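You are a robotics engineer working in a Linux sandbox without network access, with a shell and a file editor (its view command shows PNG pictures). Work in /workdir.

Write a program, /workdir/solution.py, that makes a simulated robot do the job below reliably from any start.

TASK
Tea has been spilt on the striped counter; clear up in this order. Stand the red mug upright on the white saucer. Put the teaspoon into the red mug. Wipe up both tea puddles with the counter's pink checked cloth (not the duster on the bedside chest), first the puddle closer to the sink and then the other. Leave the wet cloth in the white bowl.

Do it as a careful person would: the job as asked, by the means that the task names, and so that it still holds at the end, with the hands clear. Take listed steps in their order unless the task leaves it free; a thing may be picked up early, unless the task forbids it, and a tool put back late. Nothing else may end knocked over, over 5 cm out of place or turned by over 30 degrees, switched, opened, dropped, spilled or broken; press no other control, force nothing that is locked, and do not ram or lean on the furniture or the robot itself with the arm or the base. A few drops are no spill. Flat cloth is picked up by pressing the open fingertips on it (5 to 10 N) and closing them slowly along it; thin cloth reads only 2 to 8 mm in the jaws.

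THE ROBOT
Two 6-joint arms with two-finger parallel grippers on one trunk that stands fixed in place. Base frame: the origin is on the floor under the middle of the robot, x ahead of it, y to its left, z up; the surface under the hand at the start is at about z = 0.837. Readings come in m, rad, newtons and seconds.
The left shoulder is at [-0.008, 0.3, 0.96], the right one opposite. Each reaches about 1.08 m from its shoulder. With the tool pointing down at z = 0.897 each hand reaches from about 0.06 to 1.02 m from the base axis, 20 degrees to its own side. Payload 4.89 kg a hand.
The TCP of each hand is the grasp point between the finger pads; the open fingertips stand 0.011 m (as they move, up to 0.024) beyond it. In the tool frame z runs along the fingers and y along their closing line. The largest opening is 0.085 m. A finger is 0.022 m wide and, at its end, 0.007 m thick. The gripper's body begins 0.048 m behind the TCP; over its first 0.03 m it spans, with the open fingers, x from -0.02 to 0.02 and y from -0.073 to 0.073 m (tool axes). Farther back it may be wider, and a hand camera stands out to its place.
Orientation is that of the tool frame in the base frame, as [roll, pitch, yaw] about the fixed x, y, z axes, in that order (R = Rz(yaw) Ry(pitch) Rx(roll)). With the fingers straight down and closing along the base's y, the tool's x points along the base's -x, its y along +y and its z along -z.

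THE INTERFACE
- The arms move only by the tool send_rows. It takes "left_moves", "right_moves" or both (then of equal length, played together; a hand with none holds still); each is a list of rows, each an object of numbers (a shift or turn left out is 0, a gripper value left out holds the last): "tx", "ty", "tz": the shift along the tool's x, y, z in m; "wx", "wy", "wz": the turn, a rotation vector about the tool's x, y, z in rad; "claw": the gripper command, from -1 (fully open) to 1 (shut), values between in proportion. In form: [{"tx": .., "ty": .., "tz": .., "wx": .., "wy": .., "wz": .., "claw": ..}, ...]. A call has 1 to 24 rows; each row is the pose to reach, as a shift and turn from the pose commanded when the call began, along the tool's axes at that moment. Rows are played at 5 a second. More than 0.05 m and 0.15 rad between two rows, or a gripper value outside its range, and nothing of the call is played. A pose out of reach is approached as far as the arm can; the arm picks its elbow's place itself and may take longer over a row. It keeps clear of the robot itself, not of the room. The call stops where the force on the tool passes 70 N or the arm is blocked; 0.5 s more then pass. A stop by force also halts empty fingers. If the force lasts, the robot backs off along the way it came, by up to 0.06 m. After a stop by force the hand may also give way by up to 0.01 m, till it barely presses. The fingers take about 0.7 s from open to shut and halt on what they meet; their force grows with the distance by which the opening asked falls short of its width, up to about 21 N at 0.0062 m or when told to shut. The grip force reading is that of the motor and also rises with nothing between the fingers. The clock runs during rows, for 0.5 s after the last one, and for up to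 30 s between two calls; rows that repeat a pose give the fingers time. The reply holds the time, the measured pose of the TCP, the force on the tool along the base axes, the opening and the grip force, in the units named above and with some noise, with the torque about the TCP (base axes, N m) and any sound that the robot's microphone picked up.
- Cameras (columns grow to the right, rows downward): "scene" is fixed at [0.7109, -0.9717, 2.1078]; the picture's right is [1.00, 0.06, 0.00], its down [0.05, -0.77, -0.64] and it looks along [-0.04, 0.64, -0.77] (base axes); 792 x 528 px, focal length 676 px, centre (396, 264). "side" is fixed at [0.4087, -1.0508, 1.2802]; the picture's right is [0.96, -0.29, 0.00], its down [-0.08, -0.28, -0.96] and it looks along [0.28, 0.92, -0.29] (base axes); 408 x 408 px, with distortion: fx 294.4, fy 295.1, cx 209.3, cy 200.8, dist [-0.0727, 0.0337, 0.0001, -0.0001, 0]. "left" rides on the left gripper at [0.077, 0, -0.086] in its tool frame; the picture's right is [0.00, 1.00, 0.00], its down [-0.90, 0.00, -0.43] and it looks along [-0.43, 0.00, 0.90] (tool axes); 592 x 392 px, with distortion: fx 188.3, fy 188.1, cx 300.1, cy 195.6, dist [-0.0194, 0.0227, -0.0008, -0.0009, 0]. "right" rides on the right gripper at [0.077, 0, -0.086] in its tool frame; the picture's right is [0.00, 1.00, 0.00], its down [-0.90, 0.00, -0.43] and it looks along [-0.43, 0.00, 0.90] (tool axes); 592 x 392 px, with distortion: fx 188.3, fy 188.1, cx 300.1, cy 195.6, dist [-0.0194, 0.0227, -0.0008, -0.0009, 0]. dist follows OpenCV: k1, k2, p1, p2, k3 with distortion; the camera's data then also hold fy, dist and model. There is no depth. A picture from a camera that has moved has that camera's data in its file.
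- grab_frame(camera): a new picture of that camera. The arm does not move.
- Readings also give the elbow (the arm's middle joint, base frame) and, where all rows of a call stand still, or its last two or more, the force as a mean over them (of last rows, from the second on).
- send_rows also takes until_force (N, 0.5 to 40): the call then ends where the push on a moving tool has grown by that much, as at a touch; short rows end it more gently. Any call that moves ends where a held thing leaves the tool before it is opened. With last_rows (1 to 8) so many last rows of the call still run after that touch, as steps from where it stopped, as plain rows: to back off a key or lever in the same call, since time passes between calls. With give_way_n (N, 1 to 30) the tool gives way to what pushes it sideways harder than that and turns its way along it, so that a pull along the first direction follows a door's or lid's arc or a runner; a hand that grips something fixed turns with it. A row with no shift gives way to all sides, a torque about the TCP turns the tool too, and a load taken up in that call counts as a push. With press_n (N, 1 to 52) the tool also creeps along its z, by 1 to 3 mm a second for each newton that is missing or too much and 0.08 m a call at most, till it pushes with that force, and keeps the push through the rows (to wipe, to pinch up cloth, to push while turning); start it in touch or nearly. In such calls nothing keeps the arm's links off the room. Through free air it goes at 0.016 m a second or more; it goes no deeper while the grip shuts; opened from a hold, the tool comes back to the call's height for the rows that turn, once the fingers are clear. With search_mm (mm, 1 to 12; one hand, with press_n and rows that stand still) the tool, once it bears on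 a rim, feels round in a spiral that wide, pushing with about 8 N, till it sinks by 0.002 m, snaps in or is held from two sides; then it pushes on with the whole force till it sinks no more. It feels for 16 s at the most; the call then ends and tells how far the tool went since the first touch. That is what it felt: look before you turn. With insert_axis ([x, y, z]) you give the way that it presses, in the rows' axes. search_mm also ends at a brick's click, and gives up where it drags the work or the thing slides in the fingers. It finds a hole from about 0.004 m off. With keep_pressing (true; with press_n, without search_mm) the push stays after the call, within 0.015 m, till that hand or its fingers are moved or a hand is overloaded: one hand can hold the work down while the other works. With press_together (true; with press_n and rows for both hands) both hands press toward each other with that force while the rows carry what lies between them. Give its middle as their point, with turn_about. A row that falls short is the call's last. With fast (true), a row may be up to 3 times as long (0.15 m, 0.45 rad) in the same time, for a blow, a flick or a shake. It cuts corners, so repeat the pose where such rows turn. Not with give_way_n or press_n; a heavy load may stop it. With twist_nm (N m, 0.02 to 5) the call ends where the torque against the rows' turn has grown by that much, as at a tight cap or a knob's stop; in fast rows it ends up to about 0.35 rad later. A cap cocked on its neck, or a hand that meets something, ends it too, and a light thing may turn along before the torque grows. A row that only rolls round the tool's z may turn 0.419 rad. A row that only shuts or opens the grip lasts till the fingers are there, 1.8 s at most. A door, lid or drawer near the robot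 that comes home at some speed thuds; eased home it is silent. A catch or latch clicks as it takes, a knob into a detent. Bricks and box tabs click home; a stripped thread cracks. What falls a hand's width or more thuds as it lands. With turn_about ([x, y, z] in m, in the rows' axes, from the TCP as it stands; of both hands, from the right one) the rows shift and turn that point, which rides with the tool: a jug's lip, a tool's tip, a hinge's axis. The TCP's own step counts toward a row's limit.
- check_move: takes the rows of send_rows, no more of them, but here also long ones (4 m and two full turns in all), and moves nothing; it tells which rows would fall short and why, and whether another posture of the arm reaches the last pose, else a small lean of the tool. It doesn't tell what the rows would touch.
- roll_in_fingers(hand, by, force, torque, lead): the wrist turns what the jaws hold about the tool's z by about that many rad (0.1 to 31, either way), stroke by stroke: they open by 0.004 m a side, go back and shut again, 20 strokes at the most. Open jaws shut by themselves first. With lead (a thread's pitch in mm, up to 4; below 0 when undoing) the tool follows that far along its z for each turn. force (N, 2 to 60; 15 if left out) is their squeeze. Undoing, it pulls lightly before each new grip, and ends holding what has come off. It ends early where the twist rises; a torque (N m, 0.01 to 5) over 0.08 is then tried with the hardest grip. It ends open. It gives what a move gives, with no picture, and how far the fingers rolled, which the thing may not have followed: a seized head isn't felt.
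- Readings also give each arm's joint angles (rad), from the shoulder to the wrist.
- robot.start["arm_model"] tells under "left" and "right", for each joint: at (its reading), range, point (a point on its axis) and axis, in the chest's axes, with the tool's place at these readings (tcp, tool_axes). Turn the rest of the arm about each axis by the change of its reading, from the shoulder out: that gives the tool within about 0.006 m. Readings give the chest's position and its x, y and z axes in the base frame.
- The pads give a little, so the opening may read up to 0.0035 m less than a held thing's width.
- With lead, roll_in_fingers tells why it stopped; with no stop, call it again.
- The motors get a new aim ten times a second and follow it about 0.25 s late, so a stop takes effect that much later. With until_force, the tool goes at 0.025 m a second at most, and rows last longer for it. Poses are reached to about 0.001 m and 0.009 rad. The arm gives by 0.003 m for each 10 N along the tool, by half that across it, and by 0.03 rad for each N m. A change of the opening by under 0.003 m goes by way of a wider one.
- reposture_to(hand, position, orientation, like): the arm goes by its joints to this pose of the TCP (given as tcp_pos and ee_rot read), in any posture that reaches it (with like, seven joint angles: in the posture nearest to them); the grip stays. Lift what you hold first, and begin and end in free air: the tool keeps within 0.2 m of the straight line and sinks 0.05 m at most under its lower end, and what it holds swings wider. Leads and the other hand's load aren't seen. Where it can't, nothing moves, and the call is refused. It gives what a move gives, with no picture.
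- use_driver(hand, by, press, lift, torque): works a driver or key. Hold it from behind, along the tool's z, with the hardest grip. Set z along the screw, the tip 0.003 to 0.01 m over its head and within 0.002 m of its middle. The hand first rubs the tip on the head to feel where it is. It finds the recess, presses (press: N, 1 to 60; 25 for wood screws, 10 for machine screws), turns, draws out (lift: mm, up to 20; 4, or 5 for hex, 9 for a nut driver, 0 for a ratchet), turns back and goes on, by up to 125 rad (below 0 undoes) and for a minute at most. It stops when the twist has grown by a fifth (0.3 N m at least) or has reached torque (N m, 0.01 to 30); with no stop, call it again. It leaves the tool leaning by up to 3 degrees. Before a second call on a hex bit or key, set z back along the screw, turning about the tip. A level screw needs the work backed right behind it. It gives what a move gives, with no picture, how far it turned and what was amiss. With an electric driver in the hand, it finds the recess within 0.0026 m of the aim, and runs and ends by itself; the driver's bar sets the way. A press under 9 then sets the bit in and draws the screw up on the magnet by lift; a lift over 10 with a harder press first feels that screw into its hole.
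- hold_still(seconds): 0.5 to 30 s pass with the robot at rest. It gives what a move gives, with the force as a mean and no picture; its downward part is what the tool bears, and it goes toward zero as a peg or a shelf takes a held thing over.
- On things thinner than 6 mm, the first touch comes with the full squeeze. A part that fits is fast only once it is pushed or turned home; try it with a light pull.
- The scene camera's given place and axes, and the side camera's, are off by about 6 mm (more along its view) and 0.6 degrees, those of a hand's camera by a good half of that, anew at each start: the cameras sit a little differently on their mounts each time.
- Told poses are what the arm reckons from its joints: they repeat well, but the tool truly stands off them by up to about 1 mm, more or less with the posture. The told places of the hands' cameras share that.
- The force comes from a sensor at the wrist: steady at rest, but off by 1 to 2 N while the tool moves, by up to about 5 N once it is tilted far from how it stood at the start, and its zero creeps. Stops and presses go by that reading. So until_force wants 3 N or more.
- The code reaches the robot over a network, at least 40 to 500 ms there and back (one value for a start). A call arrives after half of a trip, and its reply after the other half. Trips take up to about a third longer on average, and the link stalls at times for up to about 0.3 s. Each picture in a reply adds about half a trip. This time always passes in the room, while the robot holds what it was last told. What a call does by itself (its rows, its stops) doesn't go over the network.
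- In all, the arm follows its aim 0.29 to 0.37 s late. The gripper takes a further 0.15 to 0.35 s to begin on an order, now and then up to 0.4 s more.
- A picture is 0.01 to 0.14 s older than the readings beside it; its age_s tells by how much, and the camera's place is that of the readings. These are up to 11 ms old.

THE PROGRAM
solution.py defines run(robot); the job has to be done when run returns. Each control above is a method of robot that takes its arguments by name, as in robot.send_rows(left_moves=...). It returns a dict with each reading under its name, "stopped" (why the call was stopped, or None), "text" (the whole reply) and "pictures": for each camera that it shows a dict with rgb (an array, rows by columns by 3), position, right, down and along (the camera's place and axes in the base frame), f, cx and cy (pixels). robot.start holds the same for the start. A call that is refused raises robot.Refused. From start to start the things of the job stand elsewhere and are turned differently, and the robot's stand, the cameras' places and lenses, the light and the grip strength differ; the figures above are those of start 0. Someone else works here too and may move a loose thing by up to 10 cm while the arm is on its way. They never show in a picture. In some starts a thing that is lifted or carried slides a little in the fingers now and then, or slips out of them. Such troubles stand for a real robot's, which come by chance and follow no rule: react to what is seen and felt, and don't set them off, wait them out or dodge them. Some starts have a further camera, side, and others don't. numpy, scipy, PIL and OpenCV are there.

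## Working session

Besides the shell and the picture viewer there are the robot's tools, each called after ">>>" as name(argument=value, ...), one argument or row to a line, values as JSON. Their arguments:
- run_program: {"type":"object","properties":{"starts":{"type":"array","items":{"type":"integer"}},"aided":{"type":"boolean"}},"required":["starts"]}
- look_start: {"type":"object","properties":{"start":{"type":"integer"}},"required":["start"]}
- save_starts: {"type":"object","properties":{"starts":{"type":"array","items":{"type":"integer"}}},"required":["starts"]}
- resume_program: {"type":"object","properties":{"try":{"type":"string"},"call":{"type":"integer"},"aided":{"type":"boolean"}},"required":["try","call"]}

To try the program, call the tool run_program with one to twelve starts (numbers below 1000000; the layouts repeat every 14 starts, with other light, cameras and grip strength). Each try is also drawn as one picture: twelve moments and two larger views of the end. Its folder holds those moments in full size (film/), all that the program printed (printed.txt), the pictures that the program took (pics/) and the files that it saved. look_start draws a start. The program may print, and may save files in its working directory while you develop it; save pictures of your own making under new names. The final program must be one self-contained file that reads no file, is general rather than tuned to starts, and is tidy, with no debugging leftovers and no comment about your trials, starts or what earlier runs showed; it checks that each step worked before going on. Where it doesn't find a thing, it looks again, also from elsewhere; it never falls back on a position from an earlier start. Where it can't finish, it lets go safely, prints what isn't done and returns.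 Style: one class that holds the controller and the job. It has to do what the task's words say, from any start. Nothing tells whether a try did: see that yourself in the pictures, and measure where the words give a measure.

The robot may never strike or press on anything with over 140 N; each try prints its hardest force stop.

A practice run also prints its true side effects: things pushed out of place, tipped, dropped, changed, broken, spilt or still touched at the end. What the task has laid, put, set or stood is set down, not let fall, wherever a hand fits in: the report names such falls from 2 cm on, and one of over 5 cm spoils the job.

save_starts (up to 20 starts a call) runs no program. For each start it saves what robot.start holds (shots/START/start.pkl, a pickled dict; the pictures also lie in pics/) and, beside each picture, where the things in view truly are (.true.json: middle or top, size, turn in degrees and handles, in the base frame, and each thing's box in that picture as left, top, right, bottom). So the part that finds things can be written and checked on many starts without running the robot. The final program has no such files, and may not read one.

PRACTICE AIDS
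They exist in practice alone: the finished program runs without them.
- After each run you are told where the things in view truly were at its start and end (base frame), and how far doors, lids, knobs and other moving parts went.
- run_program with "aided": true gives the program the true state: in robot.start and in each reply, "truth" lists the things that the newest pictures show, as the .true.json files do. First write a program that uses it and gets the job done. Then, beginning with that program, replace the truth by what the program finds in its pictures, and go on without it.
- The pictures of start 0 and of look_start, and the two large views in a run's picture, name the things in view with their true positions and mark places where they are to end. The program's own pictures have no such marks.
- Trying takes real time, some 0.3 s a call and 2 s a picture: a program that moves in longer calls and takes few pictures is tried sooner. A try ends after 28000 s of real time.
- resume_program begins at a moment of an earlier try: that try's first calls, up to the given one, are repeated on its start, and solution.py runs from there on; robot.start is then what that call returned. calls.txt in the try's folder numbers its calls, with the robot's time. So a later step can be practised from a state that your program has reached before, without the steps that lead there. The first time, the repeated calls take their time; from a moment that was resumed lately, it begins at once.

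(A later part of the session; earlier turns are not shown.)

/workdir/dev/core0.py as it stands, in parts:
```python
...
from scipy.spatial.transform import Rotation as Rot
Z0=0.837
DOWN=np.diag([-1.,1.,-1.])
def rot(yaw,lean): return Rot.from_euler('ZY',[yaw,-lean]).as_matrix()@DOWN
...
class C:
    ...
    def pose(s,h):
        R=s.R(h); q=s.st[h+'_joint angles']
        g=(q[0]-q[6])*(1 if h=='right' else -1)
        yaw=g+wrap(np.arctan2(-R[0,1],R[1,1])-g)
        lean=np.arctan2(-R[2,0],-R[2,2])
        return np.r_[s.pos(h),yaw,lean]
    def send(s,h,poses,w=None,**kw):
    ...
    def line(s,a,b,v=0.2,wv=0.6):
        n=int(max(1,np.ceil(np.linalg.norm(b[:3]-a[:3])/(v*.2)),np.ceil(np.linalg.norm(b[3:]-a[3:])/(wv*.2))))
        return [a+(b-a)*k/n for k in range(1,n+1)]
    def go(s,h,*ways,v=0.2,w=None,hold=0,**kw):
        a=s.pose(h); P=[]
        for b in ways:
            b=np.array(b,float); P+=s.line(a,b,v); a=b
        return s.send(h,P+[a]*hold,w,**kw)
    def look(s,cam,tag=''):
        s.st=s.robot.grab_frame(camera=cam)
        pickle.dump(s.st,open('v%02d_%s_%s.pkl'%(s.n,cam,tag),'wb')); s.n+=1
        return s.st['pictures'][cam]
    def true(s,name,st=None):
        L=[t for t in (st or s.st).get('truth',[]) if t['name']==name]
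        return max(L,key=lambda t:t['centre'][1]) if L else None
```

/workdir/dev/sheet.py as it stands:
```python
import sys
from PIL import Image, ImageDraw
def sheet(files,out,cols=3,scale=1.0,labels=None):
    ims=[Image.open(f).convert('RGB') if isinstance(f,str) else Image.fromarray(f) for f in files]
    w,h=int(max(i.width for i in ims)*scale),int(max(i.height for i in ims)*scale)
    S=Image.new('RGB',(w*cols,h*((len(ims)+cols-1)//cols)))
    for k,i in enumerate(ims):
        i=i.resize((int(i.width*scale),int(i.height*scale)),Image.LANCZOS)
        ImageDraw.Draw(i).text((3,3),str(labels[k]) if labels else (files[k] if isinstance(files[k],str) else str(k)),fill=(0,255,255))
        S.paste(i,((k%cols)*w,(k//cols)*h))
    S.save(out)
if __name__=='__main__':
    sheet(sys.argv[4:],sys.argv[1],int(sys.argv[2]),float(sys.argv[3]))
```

>>> run_program(
  starts=[0],
  aided=true,
)

```text
start 0: the program crashed; ended at 3 s after 2 calls; force stops 0; side effects: none; picture: runs/002_start0/film.png
truly, at the start (base frame, m): mug middle [0.958, -0.401, 0.884], turned 109.0 degrees; saucer middle [0.513, -0.337, 0.847], turned 176.0 degrees; teaspoon middle [0.408, -0.045, 0.844], turned -129.0 degrees; checked cloth middle [0.612, 0.313, 0.847], its own corners [[0.541, 0.263, 0.848], [0.537, 0.345, 0.842], [0.537, 0.347, 0.855], [0.534, 0.28, 0.852]], 19% lying open; cereal bowl middle [0.41, 0.36, 0.871], turned 35.0 degrees; cleaner spray head middle [0.442, -0.615, 0.953], turned -20.0 degrees; cleaner spray trigger middle [0.42, -0.607, 1.014], turned to -0.0 degrees (shut 0.0, open 22.0); nozzle cap middle [0.465, -0.722, 1.031], turned -110.0 degrees; cleaner spray bottle middle [0.46, -0.622, 0.921], turned -20.0 degrees; sink plug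 middle [0.455, -0.512, 0.851], turned -90.0 degrees; sponge middle [0.34, -0.512, 0.853]; washing-up liquid middle [0.465, -0.722, 0.935], turned -110.0 degrees; mug middle [0.338, -0.615, 0.884], turned 70.0 degrees
truly, at the end (base frame, m): mug middle [0.958, -0.401, 0.884], turned 109.0 degrees; saucer middle [0.513, -0.337, 0.847], turned 176.0 degrees; teaspoon middle [0.408, -0.045, 0.844], turned -129.0 degrees; checked cloth middle [0.612, 0.313, 0.847], its own corners [[0.541, 0.263, 0.848], [0.537, 0.345, 0.842], [0.537, 0.347, 0.855], [0.534, 0.28, 0.852]], 19% lying open; cereal bowl middle [0.41, 0.36, 0.871], turned 35.0 degrees; cleaner spray head middle [0.442, -0.615, 0.953], turned -20.0 degrees; cleaner spray trigger middle [0.42, -0.607, 1.014], turned to -0.0 degrees (shut 0.0, open 22.0); tap nozzle middle [0.891, 0.418, 1.048], turned to -0.0 degrees (shut 0.0, open 28.0); nozzle cap middle [0.465, -0.722, 1.031], turned -110.0 degrees; cleaner spray bottle middle [0.46, -0.622, 0.921], turned -20.0 degrees; sink plug middle [0.455, -0.512, 0.851], turned -90.0 degrees; sponge middle [0.34, -0.512, 0.853]; washing-up liquid middle [0.465, -0.722, 0.935], turned -110.0 degrees; mug middle [0.338, -0.615, 0.884], turned 70.0 degrees
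truly, parts that move: cleaner spray trigger turns from 0 (shut) to 22 (open) degrees: -0 at the start, -0 to -0 on the way, -0 at the end; tap nozzle turns from 0 (shut) to 28 (open) degrees: -0 at the start, -0 to -0 on the way, -0 at the end
<class 'list'> [{'name': 'mug', 'centre': [0.958, -0.401, 0.884], 'size': [0.116, 0.078, 0.095], 'yaw': 109.0, 'tilt': 0, 'foot_top_z': [0.837, 0.932], 'handles': [[0.941, -0.35, 0.892]]}, {'name': 'saucer', 'centre': [0.513, -0.337, 0.847], 'size': [0.15, 0.148, 0.02], 'yaw': 176.0, 'tilt': 0, 'foot_top_z': [0.83
2.5 left [ 5.5030e-01  3.2980e-01  1.1197e+00 -7.0000e-04 -2.0000e-01] F [0.0, -0.4, -0.5] T [0.07, 0.0, 0.01] open 0.0851 0.0 {} None [] 3.2s
clock: 2.5
left_tcp_pos: [0.5503, 0.3298, 1.1197]
left_ee_rot: [3.141, -0.2, 3.141]
left_force: [0.0, -0.4, -0.5]
left_torque: [0.07, 0.0, 0.01]
left_opening: 0.0851
left_grip_force: 0.0
left_joint angles: [-0.082, 0.093, 0.0, 1.496, 1.388, 1.588, -0.08]
left_elbow: [0.1002, 0.4158, 1.3831]
right_tcp_pos: [0.5728, -0.4071, 1.1829]
right_ee_rot: [3.141, 0.0, 3.142]
right_force: [0.3, -0.4, -0.5]
right_torque: [0.05, 0.04, 0.01]
right_opening: 0.0851
right_grip_force: 0.1
right_joint angles: [-0.239, 0.012, 0.0, 1.457, 1.47, 1.571, -0.239]
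right_elbow: [0.0669, -0.414, 1.385]
left joints allow a turn about the tool's z of: [2.967, -3.142]
chest position: [-0.0001, 0.0001, 0.9599]
chest axes: [[1.0, 0.0, 0.0], [0.0, 1.0, 0.0], [0.0, 0.0, 1.0]]
dict_keys(['stopped', 'text', 'clock', 'left_tcp_pos', 'left_ee_rot', 'left_force', 'left_torque', 'left_opening', 'left_grip_force', 'left_joint angles', 'left_elbow', 'right_tcp_pos', 'right_ee_rot', 'right_force', 'right_torque', 'right_opening', 'right_grip_force', 'right_joint angles', 'right_elbow', "left joints allow a turn about the tool's z of", 'chest position', 'chest axes', 'truth', 'pictures'])
taken
dict_keys(['stopped', 'text', 'taken', 'truth', 'pictures'])
Traceback (most recent call last):
  File "solution.py", line 57, in run
    c.go('right',[0.55,-0.2,1.15,0,-0.2])
    ~~~~^^^^^^^^^^^^^^^^^^^^^^^^^^^^^^^^^
  File "solution.py", line 39, in go
    a=s.pose(h); P=[]
  File "solution.py", line 15, in pose
    R=s.R(h); q=s.st[h+'_joint angles']
  File "solution.py", line 13, in R
    def R(s,h): return Rot.from_euler('xyz',s.st[h+'_ee_rot']).as_matrix()
                                            ~~~~^^^^^^^^^^^^^
KeyError: 'right_ee_rot'
```

```bash
cd /workdir; python3 - <<'E'
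s=open('dev/core0.py').read()
s=s.replace("s.st=s.robot.grab_frame(camera=cam)","s.st={**s.st,**s.robot.grab_frame(camera=cam)}")
s=s.replace("Z0=0.837","Z0=0.837\nnp.set_printoptions(suppress=True,precision=4,linewidth=200)")
open('dev/core0.py','w').write(s)
E
cat > dev/p1.py <<'E'
def run(robot):
    c=C(robot)
    c.go('left',[0.55,0.33,1.12,0,-0.2])
    c.look('left','survey')
    c.go('right',[0.55,-0.2,1.15,0,-0.2])
    c.look('right','survey')
    c.go('right',[0.9,-0.4,1.05,0,0.3])
    c.look('right','mug')
    c.go('right',[0.56,-0.33,1.1,0,0],[0.56,-0.33,0.97,0,-0.2])
    c.look('right','saucer')
    c.go('right',[0.44,-0.0,0.95,0.9,-0.3])
    c.look('right','spoon')
    c.go('right',[0.433,-0.014,0.89,0.9,-0.6])
    c.look('right','spoon')
    print(robot.check_move(right_moves=[{'tx':-0.3},{'tx':-0.9}]))
    c.go('right',[0.5,-0.2,1.15,0,0])
    c.go('left',[0.60,0.313,0.95,0,0])
    c.look('left','cloth')
    c.go('left',[0.59,0.313,0.89,0,0])
    c.go('left',[0.59,0.313,0.84,0,0],v=0.02,until_force=6)
    c.look('left','cloth')
    P=c.pose('left')
    c.send('left',[P]*20,w=list(np.linspace(0.08,0,16))+[0]*4,press_n=8)
    c.look('left','cloth'); c.look('scene'); print(c.true('checked cloth'))
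    c.go('left',[0.59,0.313,0.98,0,0],v=0.08,hold=2)
    c.look('left','cloth'); c.look('scene'); c.look('side'); c.look('right'); print(c.true('checked cloth'))
E
cat dev/core0.py dev/p1.py > solution.py
```

```text
(no output)
```

>>> run_program(
  starts=[0],
  aided=true,
)

```text
start 0: the program ran to its end; ended at 44 s after 27 calls; force stops 0; side effects: cloth is still touched; cloth was laid on the spill, not wiped over it; picture: runs/003_start0/film.png
truly, at the start (base frame, m): mug middle [0.958, -0.401, 0.884], turned 109.0 degrees; saucer middle [0.513, -0.337, 0.847], turned 176.0 degrees; teaspoon middle [0.408, -0.045, 0.844], turned -129.0 degrees; checked cloth middle [0.612, 0.313, 0.847], its own corners [[0.541, 0.263, 0.848], [0.537, 0.345, 0.842], [0.537, 0.347, 0.855], [0.534, 0.28, 0.852]], 19% lying open; cereal bowl middle [0.41, 0.36, 0.871], turned 35.0 degrees; cleaner spray head middle [0.442, -0.615, 0.953], turned -20.0 degrees; cleaner spray trigger middle [0.42, -0.607, 1.014], turned to -0.0 degrees (shut 0.0, open 22.0); nozzle cap middle [0.465, -0.722, 1.031], turned -110.0 degrees; cleaner spray bottle middle [0.46, -0.622, 0.921], turned -20.0 degrees; sink plug middle [0.455, -0.512, 0.851], turned -90.0 degrees; sponge middle [0.34, -0.512, 0.853]; washing-up liquid middle [0.465, -0.722, 0.935], turned -110.0 degrees; mug middle [0.338, -0.615, 0.884], turned 70.0 degrees
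truly, at the end (base frame, m): mug middle [0.958, -0.401, 0.884], turned 109.0 degrees; saucer middle [0.513, -0.337, 0.847], turned 176.0 degrees; teaspoon middle [0.408, -0.045, 0.844], turned -129.0 degrees; checked cloth middle [0.607, 0.315, 0.957], its own corners [[0.548, 0.285, 0.945], [0.54, 0.331, 0.956], [0.543, 0.34, 0.963], [0.541, 0.286, 0.961]], 11% lying open; cereal bowl middle [0.41, 0.36, 0.871], turned 35.0 degrees; tap nozzle middle [0.891, 0.418, 1.048], turned to -0.0 degrees (shut 0.0, open 28.0); tap lever middle [1.009, 0.406, 0.96], turned to 0.0 degrees (shut 0.0, open 90.0); cleaner spray trigger middle [0.42, -0.607, 1.014], turned to -0.0 degrees (shut 0.0, open 22.0); cleaner spray head middle [0.442, -0.615, 0.953], turned -20.0 degrees; sink plug middle [0.455, -0.512, 0.851], turned -90.0 degrees; sink strainer middle [0.843, 0.401, 0.62], turned -78.0 degrees
truly, parts that move: cleaner spray trigger turns from 0 (shut) to 22 (open) degrees: -0 at the start, -0 to -0 on the way, -0 at the end; tap nozzle turns from 0 (shut) to 28 (open) degrees: -0 at the start, -0 to -0 on the way, -0 at the end; tap lever turns from 0 (shut) to 90 (open) degrees: 0 at the start, 0 to 0 on the way, 0 at the end
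 [0.513, -0.337, 0.847], 'size': [0.15, 0.148, 0.02], 'yaw': 176.0, 'tilt': 0, 'foot_top_z': [0.837, 0.857]}, {'name': 'teaspoon', 'centre': [0.408, -0.045, 0.844], 'size': [0.14, 0.029, 0.014], 'yaw': -129.0, 'tilt': 0, 'foot_top_z': [0.837, 0.851], 'handles': [[0.42, -0.03, 0.844]]}, {'name': 'checked cloth', 'centre': [0.612, 0.313, 0.847], 'corners': [[0.685, 0.261, 0.849], [0.673, 0.368, 0.85], [0.54, 0.367, 0.86], [0.549, 0.252, 0.84]], 'top_z': 0.861, 'own_corners': [[0.541, 0.263, 0.848], [0.537, 0.345, 0.842], [0.537, 0.347, 0.855], [0.534, 0.28, 0.852]], 'lies_open': 0.19}, {'name': 'cereal bowl', 'centre': [0.41, 0.36, 0.871], 'size': [0.15, 0.148, 0.068], 'yaw': 35.0, 'tilt': 0, 'foot_top_z': [0.837, 0.905]}, {'name': 'tap nozzle', 'centre': [0.891, 0.418, 1.048], 'handles': [[0.873, 0.419, 0.982]], 'moves': 'turns', 'axis': [0.0, 1.0, 0.0], 'pivot': [0.942, 0.416, 1.183], 'now': -0.0, 'shut_open': [0.0, 28.0]}], 'pictures': {}}
22.9 right [ 0.5007 -0.199   1.1507  0.0016  0.002 ] F [-0.2, -0.5, -1.3] T [0.05, -0.01, -0.02] open 0.0851 0.1 {} None [] 2.7s
24.9 left [ 0.5996  0.3132  0.9502 -0.0016 -0.005 ] F [-0.2, 0.1, -0.1] T [0.0, -0.04, 0.0] open 0.0851 0.1 {} None [] 2.0s
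26.9 left [ 0.5901  0.3124  0.8901 -0.0016 -0.002 ] F [-0.3, -0.1, -0.1] T [0.02, -0.05, 0.01] open 0.0851 0.0 {} None [] 1.6s
30.2 left [0.5905 0.3129 0.856  0.0036 0.003 ] F [-0.3, 0.2, 2.1] T [-0.05, -0.01, -0.01] open 0.0851 0.4 {'until_force': 6} stopped in row 12 (left hand): the force on the tool changed by as much as was asked; the commanded pose now lies on the row's line, as far along as the tool got [] 9.2s
37.8 left [0.5906 0.3131 0.8681 0.0036 0.009 ] F [0.4, -1.4, 7.0] T [-0.11, -0.02, 0.03] open 0.0204 20.3 {'press_n': 8} None [] 137.2s
{'name': 'checked cloth', 'centre': [0.61, 0.314, 0.854], 'corners': [[0.661, 0.364, 0.854], [0.555, 0.353, 0.844], [0.54, 0.289, 0.853], [0.677, 0.264, 0.85]], 'top_z': 0.882, 'own_corners': [[0.549, 0.283, 0.847], [0.542, 0.332, 0.849], [0.544, 0.341, 0.856], [0.54, 0.289, 0.853]], 'lies_open': 0.12}
41.8 left [ 0.59    0.3132  0.9769 -0.0036 -0.007 ] F [0.1, 0.0, -0.8] T [-0.03, 0.02, 0.04] open 0.02 19.5 {} None [] 55.3s
{'name': 'checked cloth', 'centre': [0.607, 0.315, 0.957], 'corners': [[0.674, 0.268, 0.942], [0.653, 0.367, 0.944], [0.551, 0.349, 0.949], [0.541, 0.286, 0.961]], 'top_z': 0.99, 'own_corners': [[0.548, 0.285, 0.945], [0.54, 0.331, 0.956], [0.543, 0.34, 0.963], [0.541, 0.286, 0.961]], 'lies_open': 0.11}
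```

```bash
cd /workdir; ls -R runs/003*
```

```text
runs/003_start0:
calls.txt
film
film.png
pics
printed.txt
solution.py
v00_left_survey.pkl
v01_right_survey.pkl
v02_right_mug.pkl
v03_right_saucer.pkl
v04_right_spoon.pkl
v05_right_spoon.pkl
v06_left_cloth.pkl
v07_left_cloth.pkl
v08_left_cloth.pkl
v09_scene_.pkl
v10_left_cloth.pkl
v11_scene_.pkl
v12_side_.pkl
v13_right_.pkl

runs/003_start0/film:
00_0s.png
01_5s.png
02_13s.png
03_13s.png
04_19s.png
05_25s.png
06_30s.png
07_38s.png
08_39s.png
09_39s.png
10_43s.png
11_44s.png

runs/003_start0/pics:
000_left.json
000_left.png
000_right.json
000_right.png
000_scene.json
000_scene.png
000_side.json
000_side.png
002_left.json
002_left.png
005_right.json
005_right.png
007_right.json
007_right.png
010_right.json
010_right.png
012_right.json
012_right.png
015_right.json
015_right.png
020_left.json
020_left.png
024_left.json
024_left.png
027_left.json
027_left.png
028_scene.json
028_scene.png
030_left.json
030_left.png
031_scene.json
031_scene.png
032_side.json
032_side.png
033_right.json
033_right.png
```

```bash
cd /workdir; cut -c1-420 runs/003_start0/printed.txt | head -14; cat runs/003_start0/calls.txt | cut -c1-150 | head -40; python3 dev/sheet.py dev/a.png 3 1 runs/003_start0/pics/{002_left,005_right,007_right,010_right,012_right,015_right,020_left,024_left,027_left,030_left,033_right,032_side}.png
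```

```text
2.5 left [ 0.5504  0.3298  1.1194 -0.0013 -0.199 ] F [-0.1, 0.0, -0.5] T [0.01, -0.02, 0.02] open 0.0851 0.0 {} None [] 2.6s
5.3 right [ 0.5504 -0.1999  1.1496 -0.0013 -0.201 ] F [0.2, -1.8, -0.4] T [0.25, 0.02, -0.07] open 0.0851 0.0 {} None [] 2.3s
9.1 right [ 0.8999 -0.3998  1.0497 -0.0001  0.298 ] F [-0.1, -0.7, 0.0] T [0.1, -0.04, 0.05] open 0.0851 0.1 {} None [] 3.5s
13.3 right [ 0.5602 -0.3302  0.9694 -0.0007 -0.198 ] F [0.7, 0.0, 0.2] T [0.01, 0.08, 0.01] open 0.0851 0.1 {} None [] 3.9s
16.8 right [ 0.4391  0.0004  0.9495  0.9001 -0.298 ] F [1.7, -1.9, -0.6] T [0.22, 0.21, -0.11] open 0.0851 0.1 {} None [] 3.1s
19.0 right [ 0.4335 -0.015   0.89    0.8977 -0.6   ] F [2.2, -0.8, 0.1] T [0.07, 0.2, -0.18] open 0.0851 0.0 {} None [] 1.9s
{'stopped': None, 'text': 'right hand would fall short: row 1, 2 (row 1: joint 3 at its end (1 is at the shoulder); short by 0.03 m and 0.0 rad; no clear posture reaches the last pose from here)', 'right hand would fall short': 'row 1, 2 (row 1: joint 3 at its end (1 is at the shoulder); short by 0.03 m and 0.0 rad; no clear posture reaches the last pose from here)', 'truth': [{'name': 'mug', 'centre': [0.958, -0.401
22.9 right [ 0.5007 -0.199   1.1507  0.0016  0.002 ] F [-0.2, -0.5, -1.3] T [0.05, -0.01, -0.02] open 0.0851 0.1 {} None [] 2.7s
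24.9 left [ 0.5996  0.3132  0.9502 -0.0016 -0.005 ] F [-0.2, 0.1, -0.1] T [0.0, -0.04, 0.0] open 0.0851 0.1 {} None [] 2.0s
26.9 left [ 0.5901  0.3124  0.8901 -0.0016 -0.002 ] F [-0.3, -0.1, -0.1] T [0.02, -0.05, 0.01] open 0.0851 0.0 {} None [] 1.6s
30.2 left [0.5905 0.3129 0.856  0.0036 0.003 ] F [-0.3, 0.2, 2.1] T [-0.05, -0.01, -0.01] open 0.0851 0.4 {'until_force': 6} stopped in row 12 (left hand): the force on the tool changed by as much as was asked; the commanded pose now lies on the row's line, as far along as the tool got [] 9.2s
37.8 left [0.5906 0.3131 0.8681 0.0036 0.009 ] F [0.4, -1.4, 7.0] T [-0.11, -0.02, 0.03] open 0.0204 20.3 {'press_n': 8} None [] 137.2s
{'name': 'checked cloth', 'centre': [0.61, 0.314, 0.854], 'corners': [[0.661, 0.364, 0.854], [0.555, 0.353, 0.844], [0.54, 0.289, 0.853], [0.677, 0.264, 0.85]], 'top_z': 0.882, 'own_corners': [[0.549, 0.283, 0.847], [0.542, 0.332, 0.849], [0.544, 0.341, 0.856], [0.54, 0.289, 0.853]], 'lies_open': 0.12}
41.8 left [ 0.59    0.3132  0.9769 -0.0036 -0.007 ] F [0.1, 0.0, -0.8] T [-0.03, 0.02, 0.04] open 0.02 19.5 {} None [] 55.3s
1 2.5 s send_rows
2 2.9 s grab_frame
3 5.3 s send_rows
4 5.7 s grab_frame
5 9.1 s send_rows
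6 9.5 s grab_frame
7 13.3 s send_rows
8 13.7 s grab_frame
9 16.8 s send_rows
10 17.2 s grab_frame
11 19.0 s send_rows
12 19.5 s grab_frame
13 20.0 s check_move
14 22.9 s send_rows
15 24.9 s send_rows
16 25.3 s grab_frame
17 26.9 s send_rows
18 30.2 s send_rows
19 30.6 s grab_frame
20 37.8 s send_rows
21 38.2 s grab_frame
22 38.7 s grab_frame
23 41.8 s send_rows
24 42.2 s grab_frame
25 42.7 s grab_frame
26 43.3 s grab_frame
27 43.9 s grab_frame
```

View /workdir/dev/a.png

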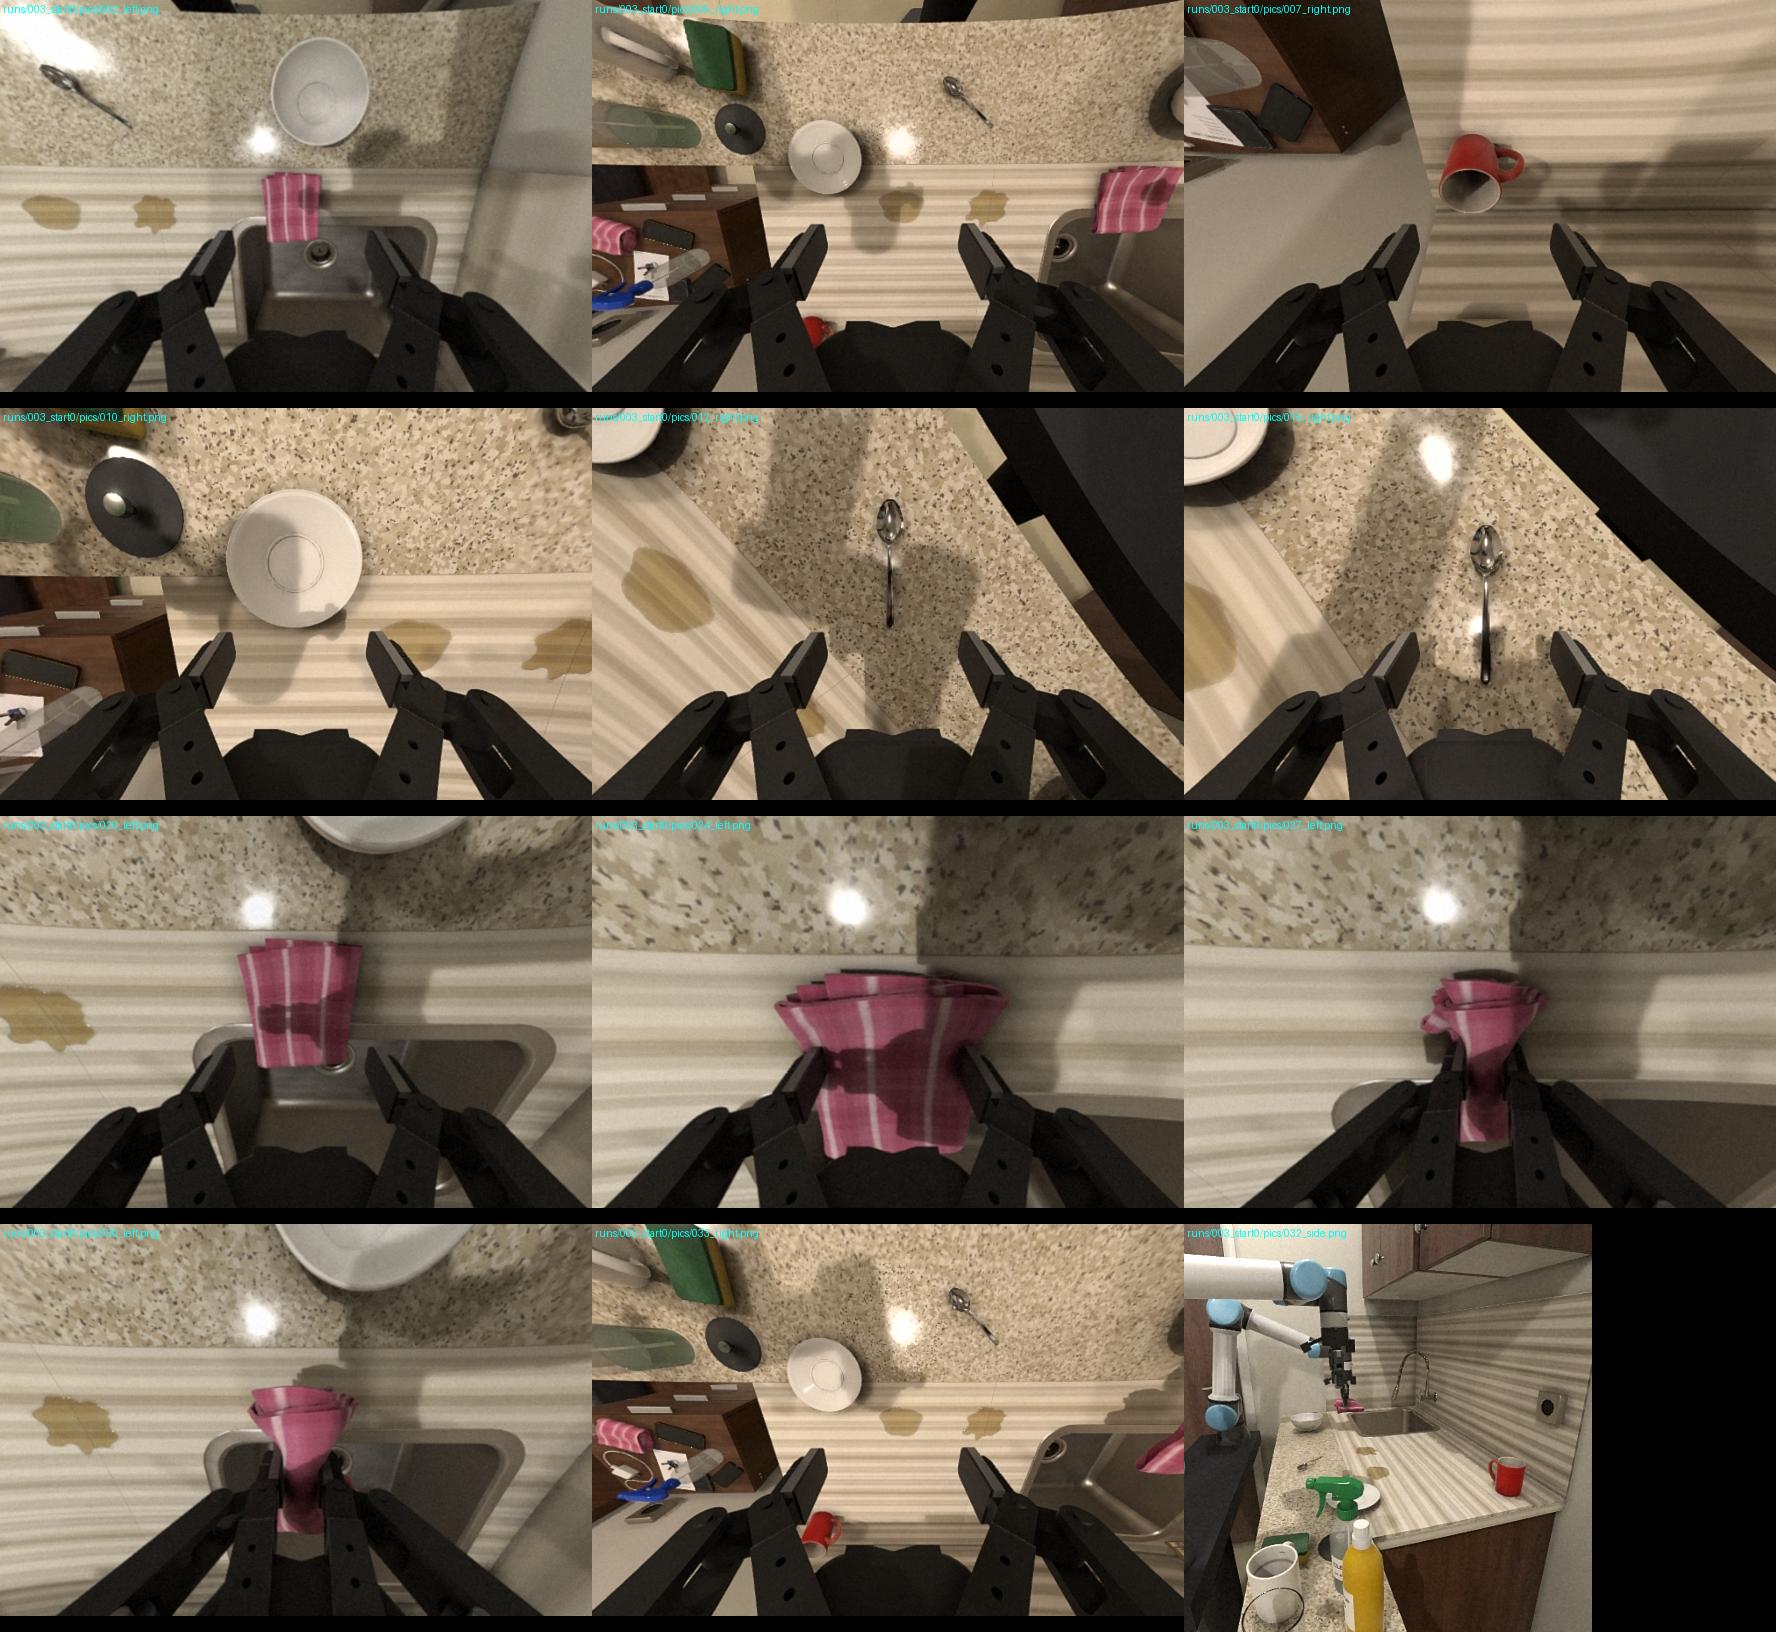

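View /workdir/runs/003_start0/film.png

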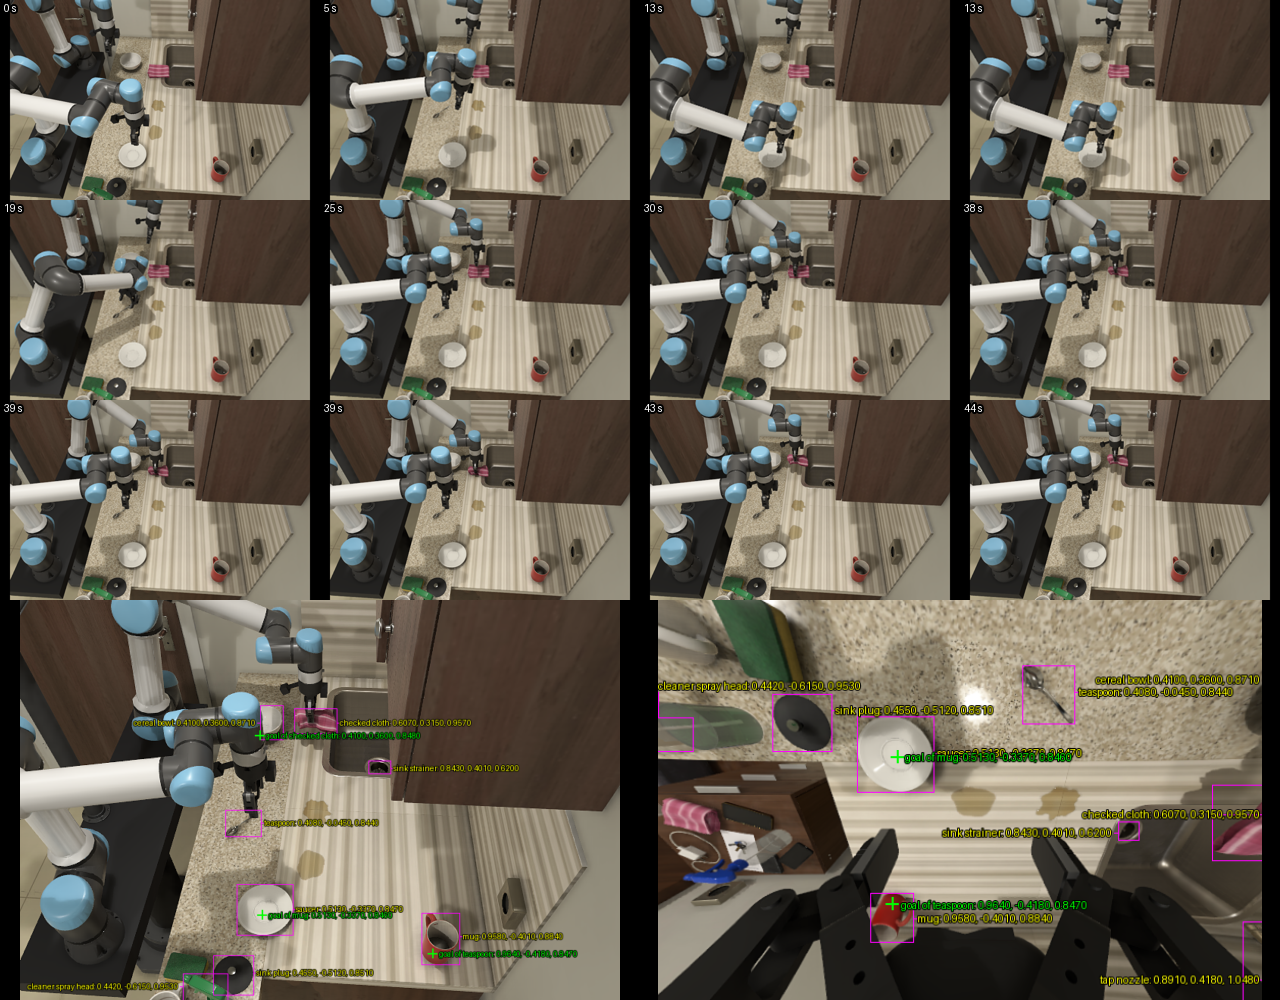

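```bash
cd /workdir; cat > dev/cam.py <<'E'
import numpy as np, cv2
def project(pic,P):
    d=np.asarray(P,float)-pic['position']
    z=d@pic['along']; zz=np.maximum(z,1e-3)
    x=d@pic['right']/zz; y=d@pic['down']/zz
    k1,k2,p1,p2,k3=pic.get('dist',np.zeros(5))
    r2=x*x+y*y; g=1+r2*(k1+r2*(k2+r2*k3))
    u=(x*g+2*p1*x*y+p2*(r2+2*x*x))*pic['f']+pic['cx']
    v=(y*g+p1*(r2+2*y*y)+2*p2*x*y)*pic.get('fy',pic['f'])+pic['cy']
    uv=np.stack([u,v],-1); uv[z<0.01]=-1e4
    return uv
def ortho(pic,x0,x1,y0,y1,z=0.837,res=0.002):
    X,Y=np.meshgrid(np.arange(x0,x1,res),np.arange(y0,y1,res),indexing='ij')
    uv=np.clip(project(pic,np.stack([X,Y,np.full_like(X,z)],-1)),-1e4,1e4).astype(np.float32)
    return cv2.remap(pic['rgb'],uv[...,0],uv[...,1],cv2.INTER_LINEAR)
E
cat > dev/t1.py <<'E'
import pickle,sys; sys.path.insert(0,'dev')
from cam import *; from sheet import sheet
L=[]
for f,c in (('v00_left_survey','left'),('v01_right_survey','right'),('v11_scene_','scene')):
    p=pickle.load(open(f'runs/003_start0/{f}.pkl','rb'))['pictures'][c]
    o=ortho(p,0.2,1.2,-0.8,0.8)
    for x in np.arange(0.2,1.2,0.1):
        for y in np.arange(-0.8,0.8,0.1): cv2.circle(o,(int(round((y+.8)/.002)),int(round((x-.2)/.002))),1,(0,255,0),-1)
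    L.append(o)
sheet(L,'dev/a.png',2)
E
python3 dev/t1.py
```

```text
(no output)
```

View /workdir/dev/a.png

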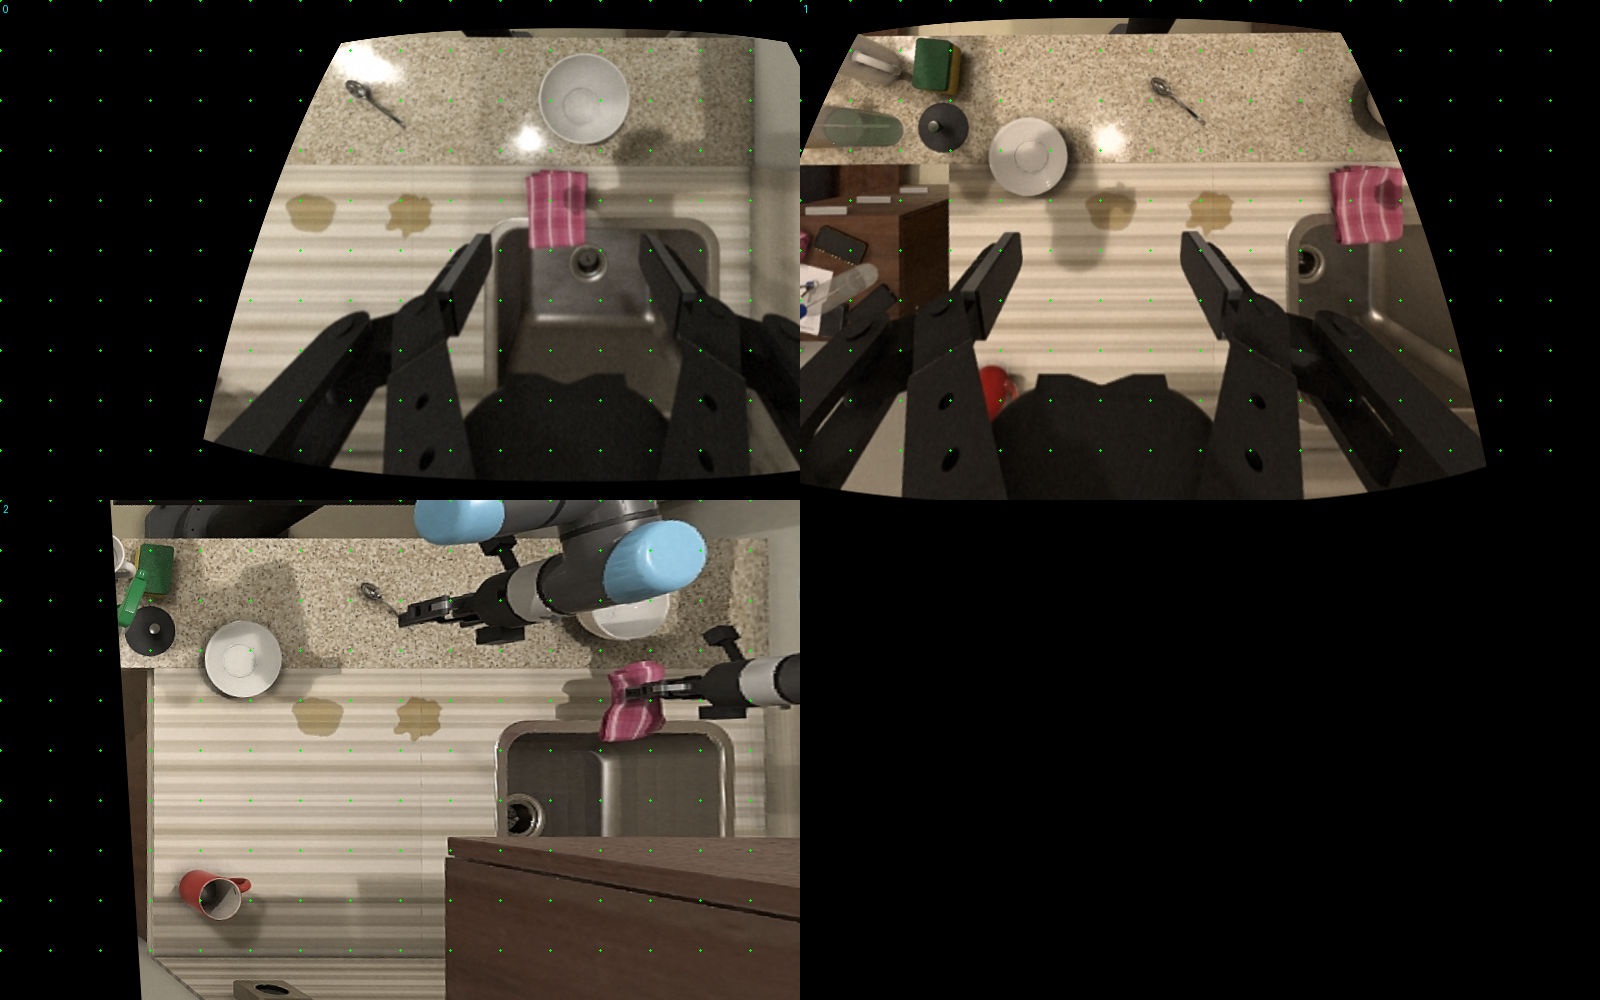

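```bash
cd /workdir; cat > dev/p2.py <<'E'
def run(robot):
    c=C(robot)
    c.go('right',[0.6,-0.45,1.2,0,-0.1],v=0.24)
    c.go('left',[0.607,0.09,0.93,0,0],[0.607,0.09,0.885,0,0])
    c.go('left',[0.607,0.09,0.85,0,0],v=0.024,until_force=4)
    c.look('right'); print(c.true('checked cloth'))
    P=c.pose('left')
    c.go('left',P,P+[0,-0.13,0,0,0],v=0.07,press_n=8)
    c.look('right'); c.look('left'); print(c.true('checked cloth'))
    P=c.pose('left')
    c.go('left',P,P+[0,-0.18,0,0,0],v=0.07,press_n=8)
    c.look('right'); c.look('left'); print(c.true('checked cloth'))
    P=c.pose('left')
    c.go('left',P+[0,0.02,0.08,0,0],[0.55,0.2,0.97,0,0],[0.393,0.36,0.97,0,0])
    c.look('right'); c.look('left'); c.look('scene'); print(c.true('checked cloth'))
    c.go('left',[0.393,0.36,0.885,0,0],v=0.024,until_force=4)
    c.look('left'); print(c.true('checked cloth'))
    P=c.pose('left')
    c.send('left',[P]*3+c.line(P,P+[0,0,0.12,0,0],0.12),w=0.06)
    c.look('left'); c.look('scene'); print(c.true('checked cloth'))
    c.go('left',[0.5,0.36,1.05,0,0])
    c.look('left');
    c.go('left',[0.5,0.36,1.1,0,0])
E
cat dev/core0.py dev/p2.py > solution.py
```

```text
(no output)
```

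>>> resume_program(
  try="003_start0",
  call=23,
  aided=true,
)

```text
start 0: the program ran to its end; ended at 78 s after 22 calls; force stops 0; side effects: none; picture: runs/004_start0/film.png
truly, at the start (base frame, m): mug middle [0.958, -0.401, 0.884], turned 109.0 degrees; saucer middle [0.513, -0.337, 0.847], turned 176.0 degrees; teaspoon middle [0.408, -0.045, 0.844], turned -129.0 degrees; checked cloth middle [0.612, 0.313, 0.847], its own corners [[0.541, 0.263, 0.848], [0.537, 0.345, 0.842], [0.537, 0.347, 0.855], [0.534, 0.28, 0.852]], 19% lying open; cereal bowl middle [0.41, 0.36, 0.871], turned 35.0 degrees; cleaner spray head middle [0.442, -0.615, 0.953], turned -20.0 degrees; cleaner spray trigger middle [0.42, -0.607, 1.014], turned to -0.0 degrees (shut 0.0, open 22.0); nozzle cap middle [0.465, -0.722, 1.031], turned -110.0 degrees; cleaner spray bottle middle [0.46, -0.622, 0.921], turned -20.0 degrees; sink plug middle [0.455, -0.512, 0.851], turned -90.0 degrees; sponge middle [0.34, -0.512, 0.853]; washing-up liquid middle [0.465, -0.722, 0.935], turned -110.0 degrees; mug middle [0.338, -0.615, 0.884], turned 70.0 degrees
truly, at the end (base frame, m): mug middle [0.958, -0.401, 0.884], turned 109.0 degrees; saucer middle [0.513, -0.337, 0.847], turned 176.0 degrees; teaspoon middle [0.408, -0.045, 0.844], turned -129.0 degrees; checked cloth middle [0.412, 0.362, 0.875], its own corners [[0.364, 0.325, 0.874], [0.354, 0.386, 0.881], [0.357, 0.393, 0.886], [0.352, 0.331, 0.892]], 11% lying open; cereal bowl middle [0.41, 0.36, 0.871], turned 35.0 degrees; cleaner spray head middle [0.442, -0.615, 0.953], turned -20.0 degrees; cleaner spray trigger middle [0.42, -0.607, 1.014], turned to -0.0 degrees (shut 0.0, open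 22.0); nozzle cap middle [0.465, -0.722, 1.031], turned -110.0 degrees; cleaner spray bottle middle [0.46, -0.622, 0.921], turned -20.0 degrees; sink plug middle [0.455, -0.512, 0.851], turned -90.0 degrees; tap nozzle middle [0.891, 0.418, 1.048], turned to -0.0 degrees (shut 0.0, open 28.0); washing-up liquid middle [0.465, -0.722, 0.935], turned -110.0 degrees; sponge middle [0.34, -0.512, 0.853]
truly, parts that move: cleaner spray trigger turns from 0 (shut) to 22 (open) degrees: -0 at the start, -0 to -0 on the way, -0 at the end; tap nozzle turns from 0 (shut) to 28 (open) degrees: -0 at the start, -0 to -0 on the way, -0 at the end; top counter drawer slides from 0 (shut) to 380 (open) mm: 0 at the start, 0 to 0 on the way, 0 at the end; tap lever turns from 0 (shut) to 90 (open) degrees: 0 at the start, 0 to 0 on the way, 0 at the end
0.064, 0.856]], 'lies_open': 0.12}
52.6 left [ 0.6086 -0.0391  0.8686  0.0016  0.002 ] F [-0.6, 3.7, 7.4] T [-0.06, -0.02, 0.05] open 0.02 19.7 {'press_n': 8} None [] 34.2s
{'name': 'checked cloth', 'centre': [0.627, -0.035, 0.854], 'corners': [[0.702, -0.072, 0.845], [0.668, 0.021, 0.852], [0.562, -0.012, 0.856], [0.559, -0.065, 0.855]], 'top_z': 0.882, 'own_corners': [[0.571, -0.071, 0.847], [0.559, -0.021, 0.849], [0.562, -0.012, 0.856], [0.559, -0.065, 0.855]], 'lies_open': 0.12}
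57.6 left [ 0.6088 -0.2183  0.8685  0.0036  0.005 ] F [0.2, 3.5, 7.0] T [0.0, 0.01, 0.05] open 0.02 19.6 {'press_n': 8} None [] 36.9s
{'name': 'checked cloth', 'centre': [0.628, -0.214, 0.853], 'corners': [[0.703, -0.249, 0.845], [0.667, -0.157, 0.852], [0.563, -0.191, 0.856], [0.56, -0.244, 0.854]], 'top_z': 0.882, 'own_corners': [[0.571, -0.25, 0.846], [0.56, -0.2, 0.849], [0.563, -0.191, 0.856], [0.56, -0.244, 0.854]], 'lies_open': 0.12}
63.9 left [ 0.3929  0.3581  0.9661  0.0056 -0.002 ] F [-0.1, 0.1, -0.9] T [-0.04, -0.02, 0.03] open 0.02 19.3 {} None [] 43.8s
{'name': 'checked cloth', 'centre': [0.41, 0.361, 0.945], 'corners': [[0.477, 0.319, 0.924], [0.45, 0.415, 0.93], [0.354, 0.394, 0.937], [0.345, 0.331, 0.951]], 'top_z': 0.979, 'own_corners': [[0.352, 0.33, 0.934], [0.343, 0.376, 0.945], [0.346, 0.385, 0.952], [0.345, 0.331, 0.951]], 'lies_open': 0.11}
70.0 left [ 0.3933  0.3601  0.8855 -0.0036 -0.004 ] F [0.4, 0.1, 1.3] T [-0.01, 0.0, 0.03] open 0.02 18.8 {'until_force': 4} None [] 44.1s
{'name': 'checked cloth', 'centre': [0.411, 0.362, 0.874], 'corners': [[0.452, 0.407, 0.885], [0.358, 0.392, 0.882], [0.354, 0.332, 0.887], [0.462, 0.319, 0.895]], 'top_z': 0.903, 'own_corners': [[0.365, 0.326, 0.873], [0.355, 0.385, 0.878], [0.358, 0.392, 0.882], [0.354, 0.332, 0.887]], 'lies_open': 0.1}
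73.5 left [ 0.3921  0.3607  1.005  -0.0036 -0.002 ] F [-0.3, -0.3, -0.7] T [0.06, -0.05, -0.01] open 0.0599 0.0 {} None [] 16.8s
{'name': 'checked cloth', 'centre': [0.412, 0.362, 0.875], 'corners': [[0.462, 0.319, 0.895], [0.446, 0.412, 0.883], [0.357, 0.393, 0.886], [0.372, 0.312, 0.881]], 'top_z': 0.904, 'own_corners': [[0.364, 0.325, 0.874], [0.354, 0.386, 0.881], [0.357, 0.393, 0.886], [0.352, 0.331, 0.892]], 'lies_open': 0.11}
76.2 left [ 0.5002  0.3599  1.0506 -0.0036  0.002 ] F [-0.1, 0.0, 0.0] T [0.0, -0.02, 0.01] open 0.0599 0.1 {} None [] 2.5s
78.2 left [ 0.5002  0.36    1.0998  0.0036 -0.    ] F [-0.4, -0.1, -0.5] T [0.03, -0.04, -0.01] open 0.0599 0.0 {} None [] 2.2s
```

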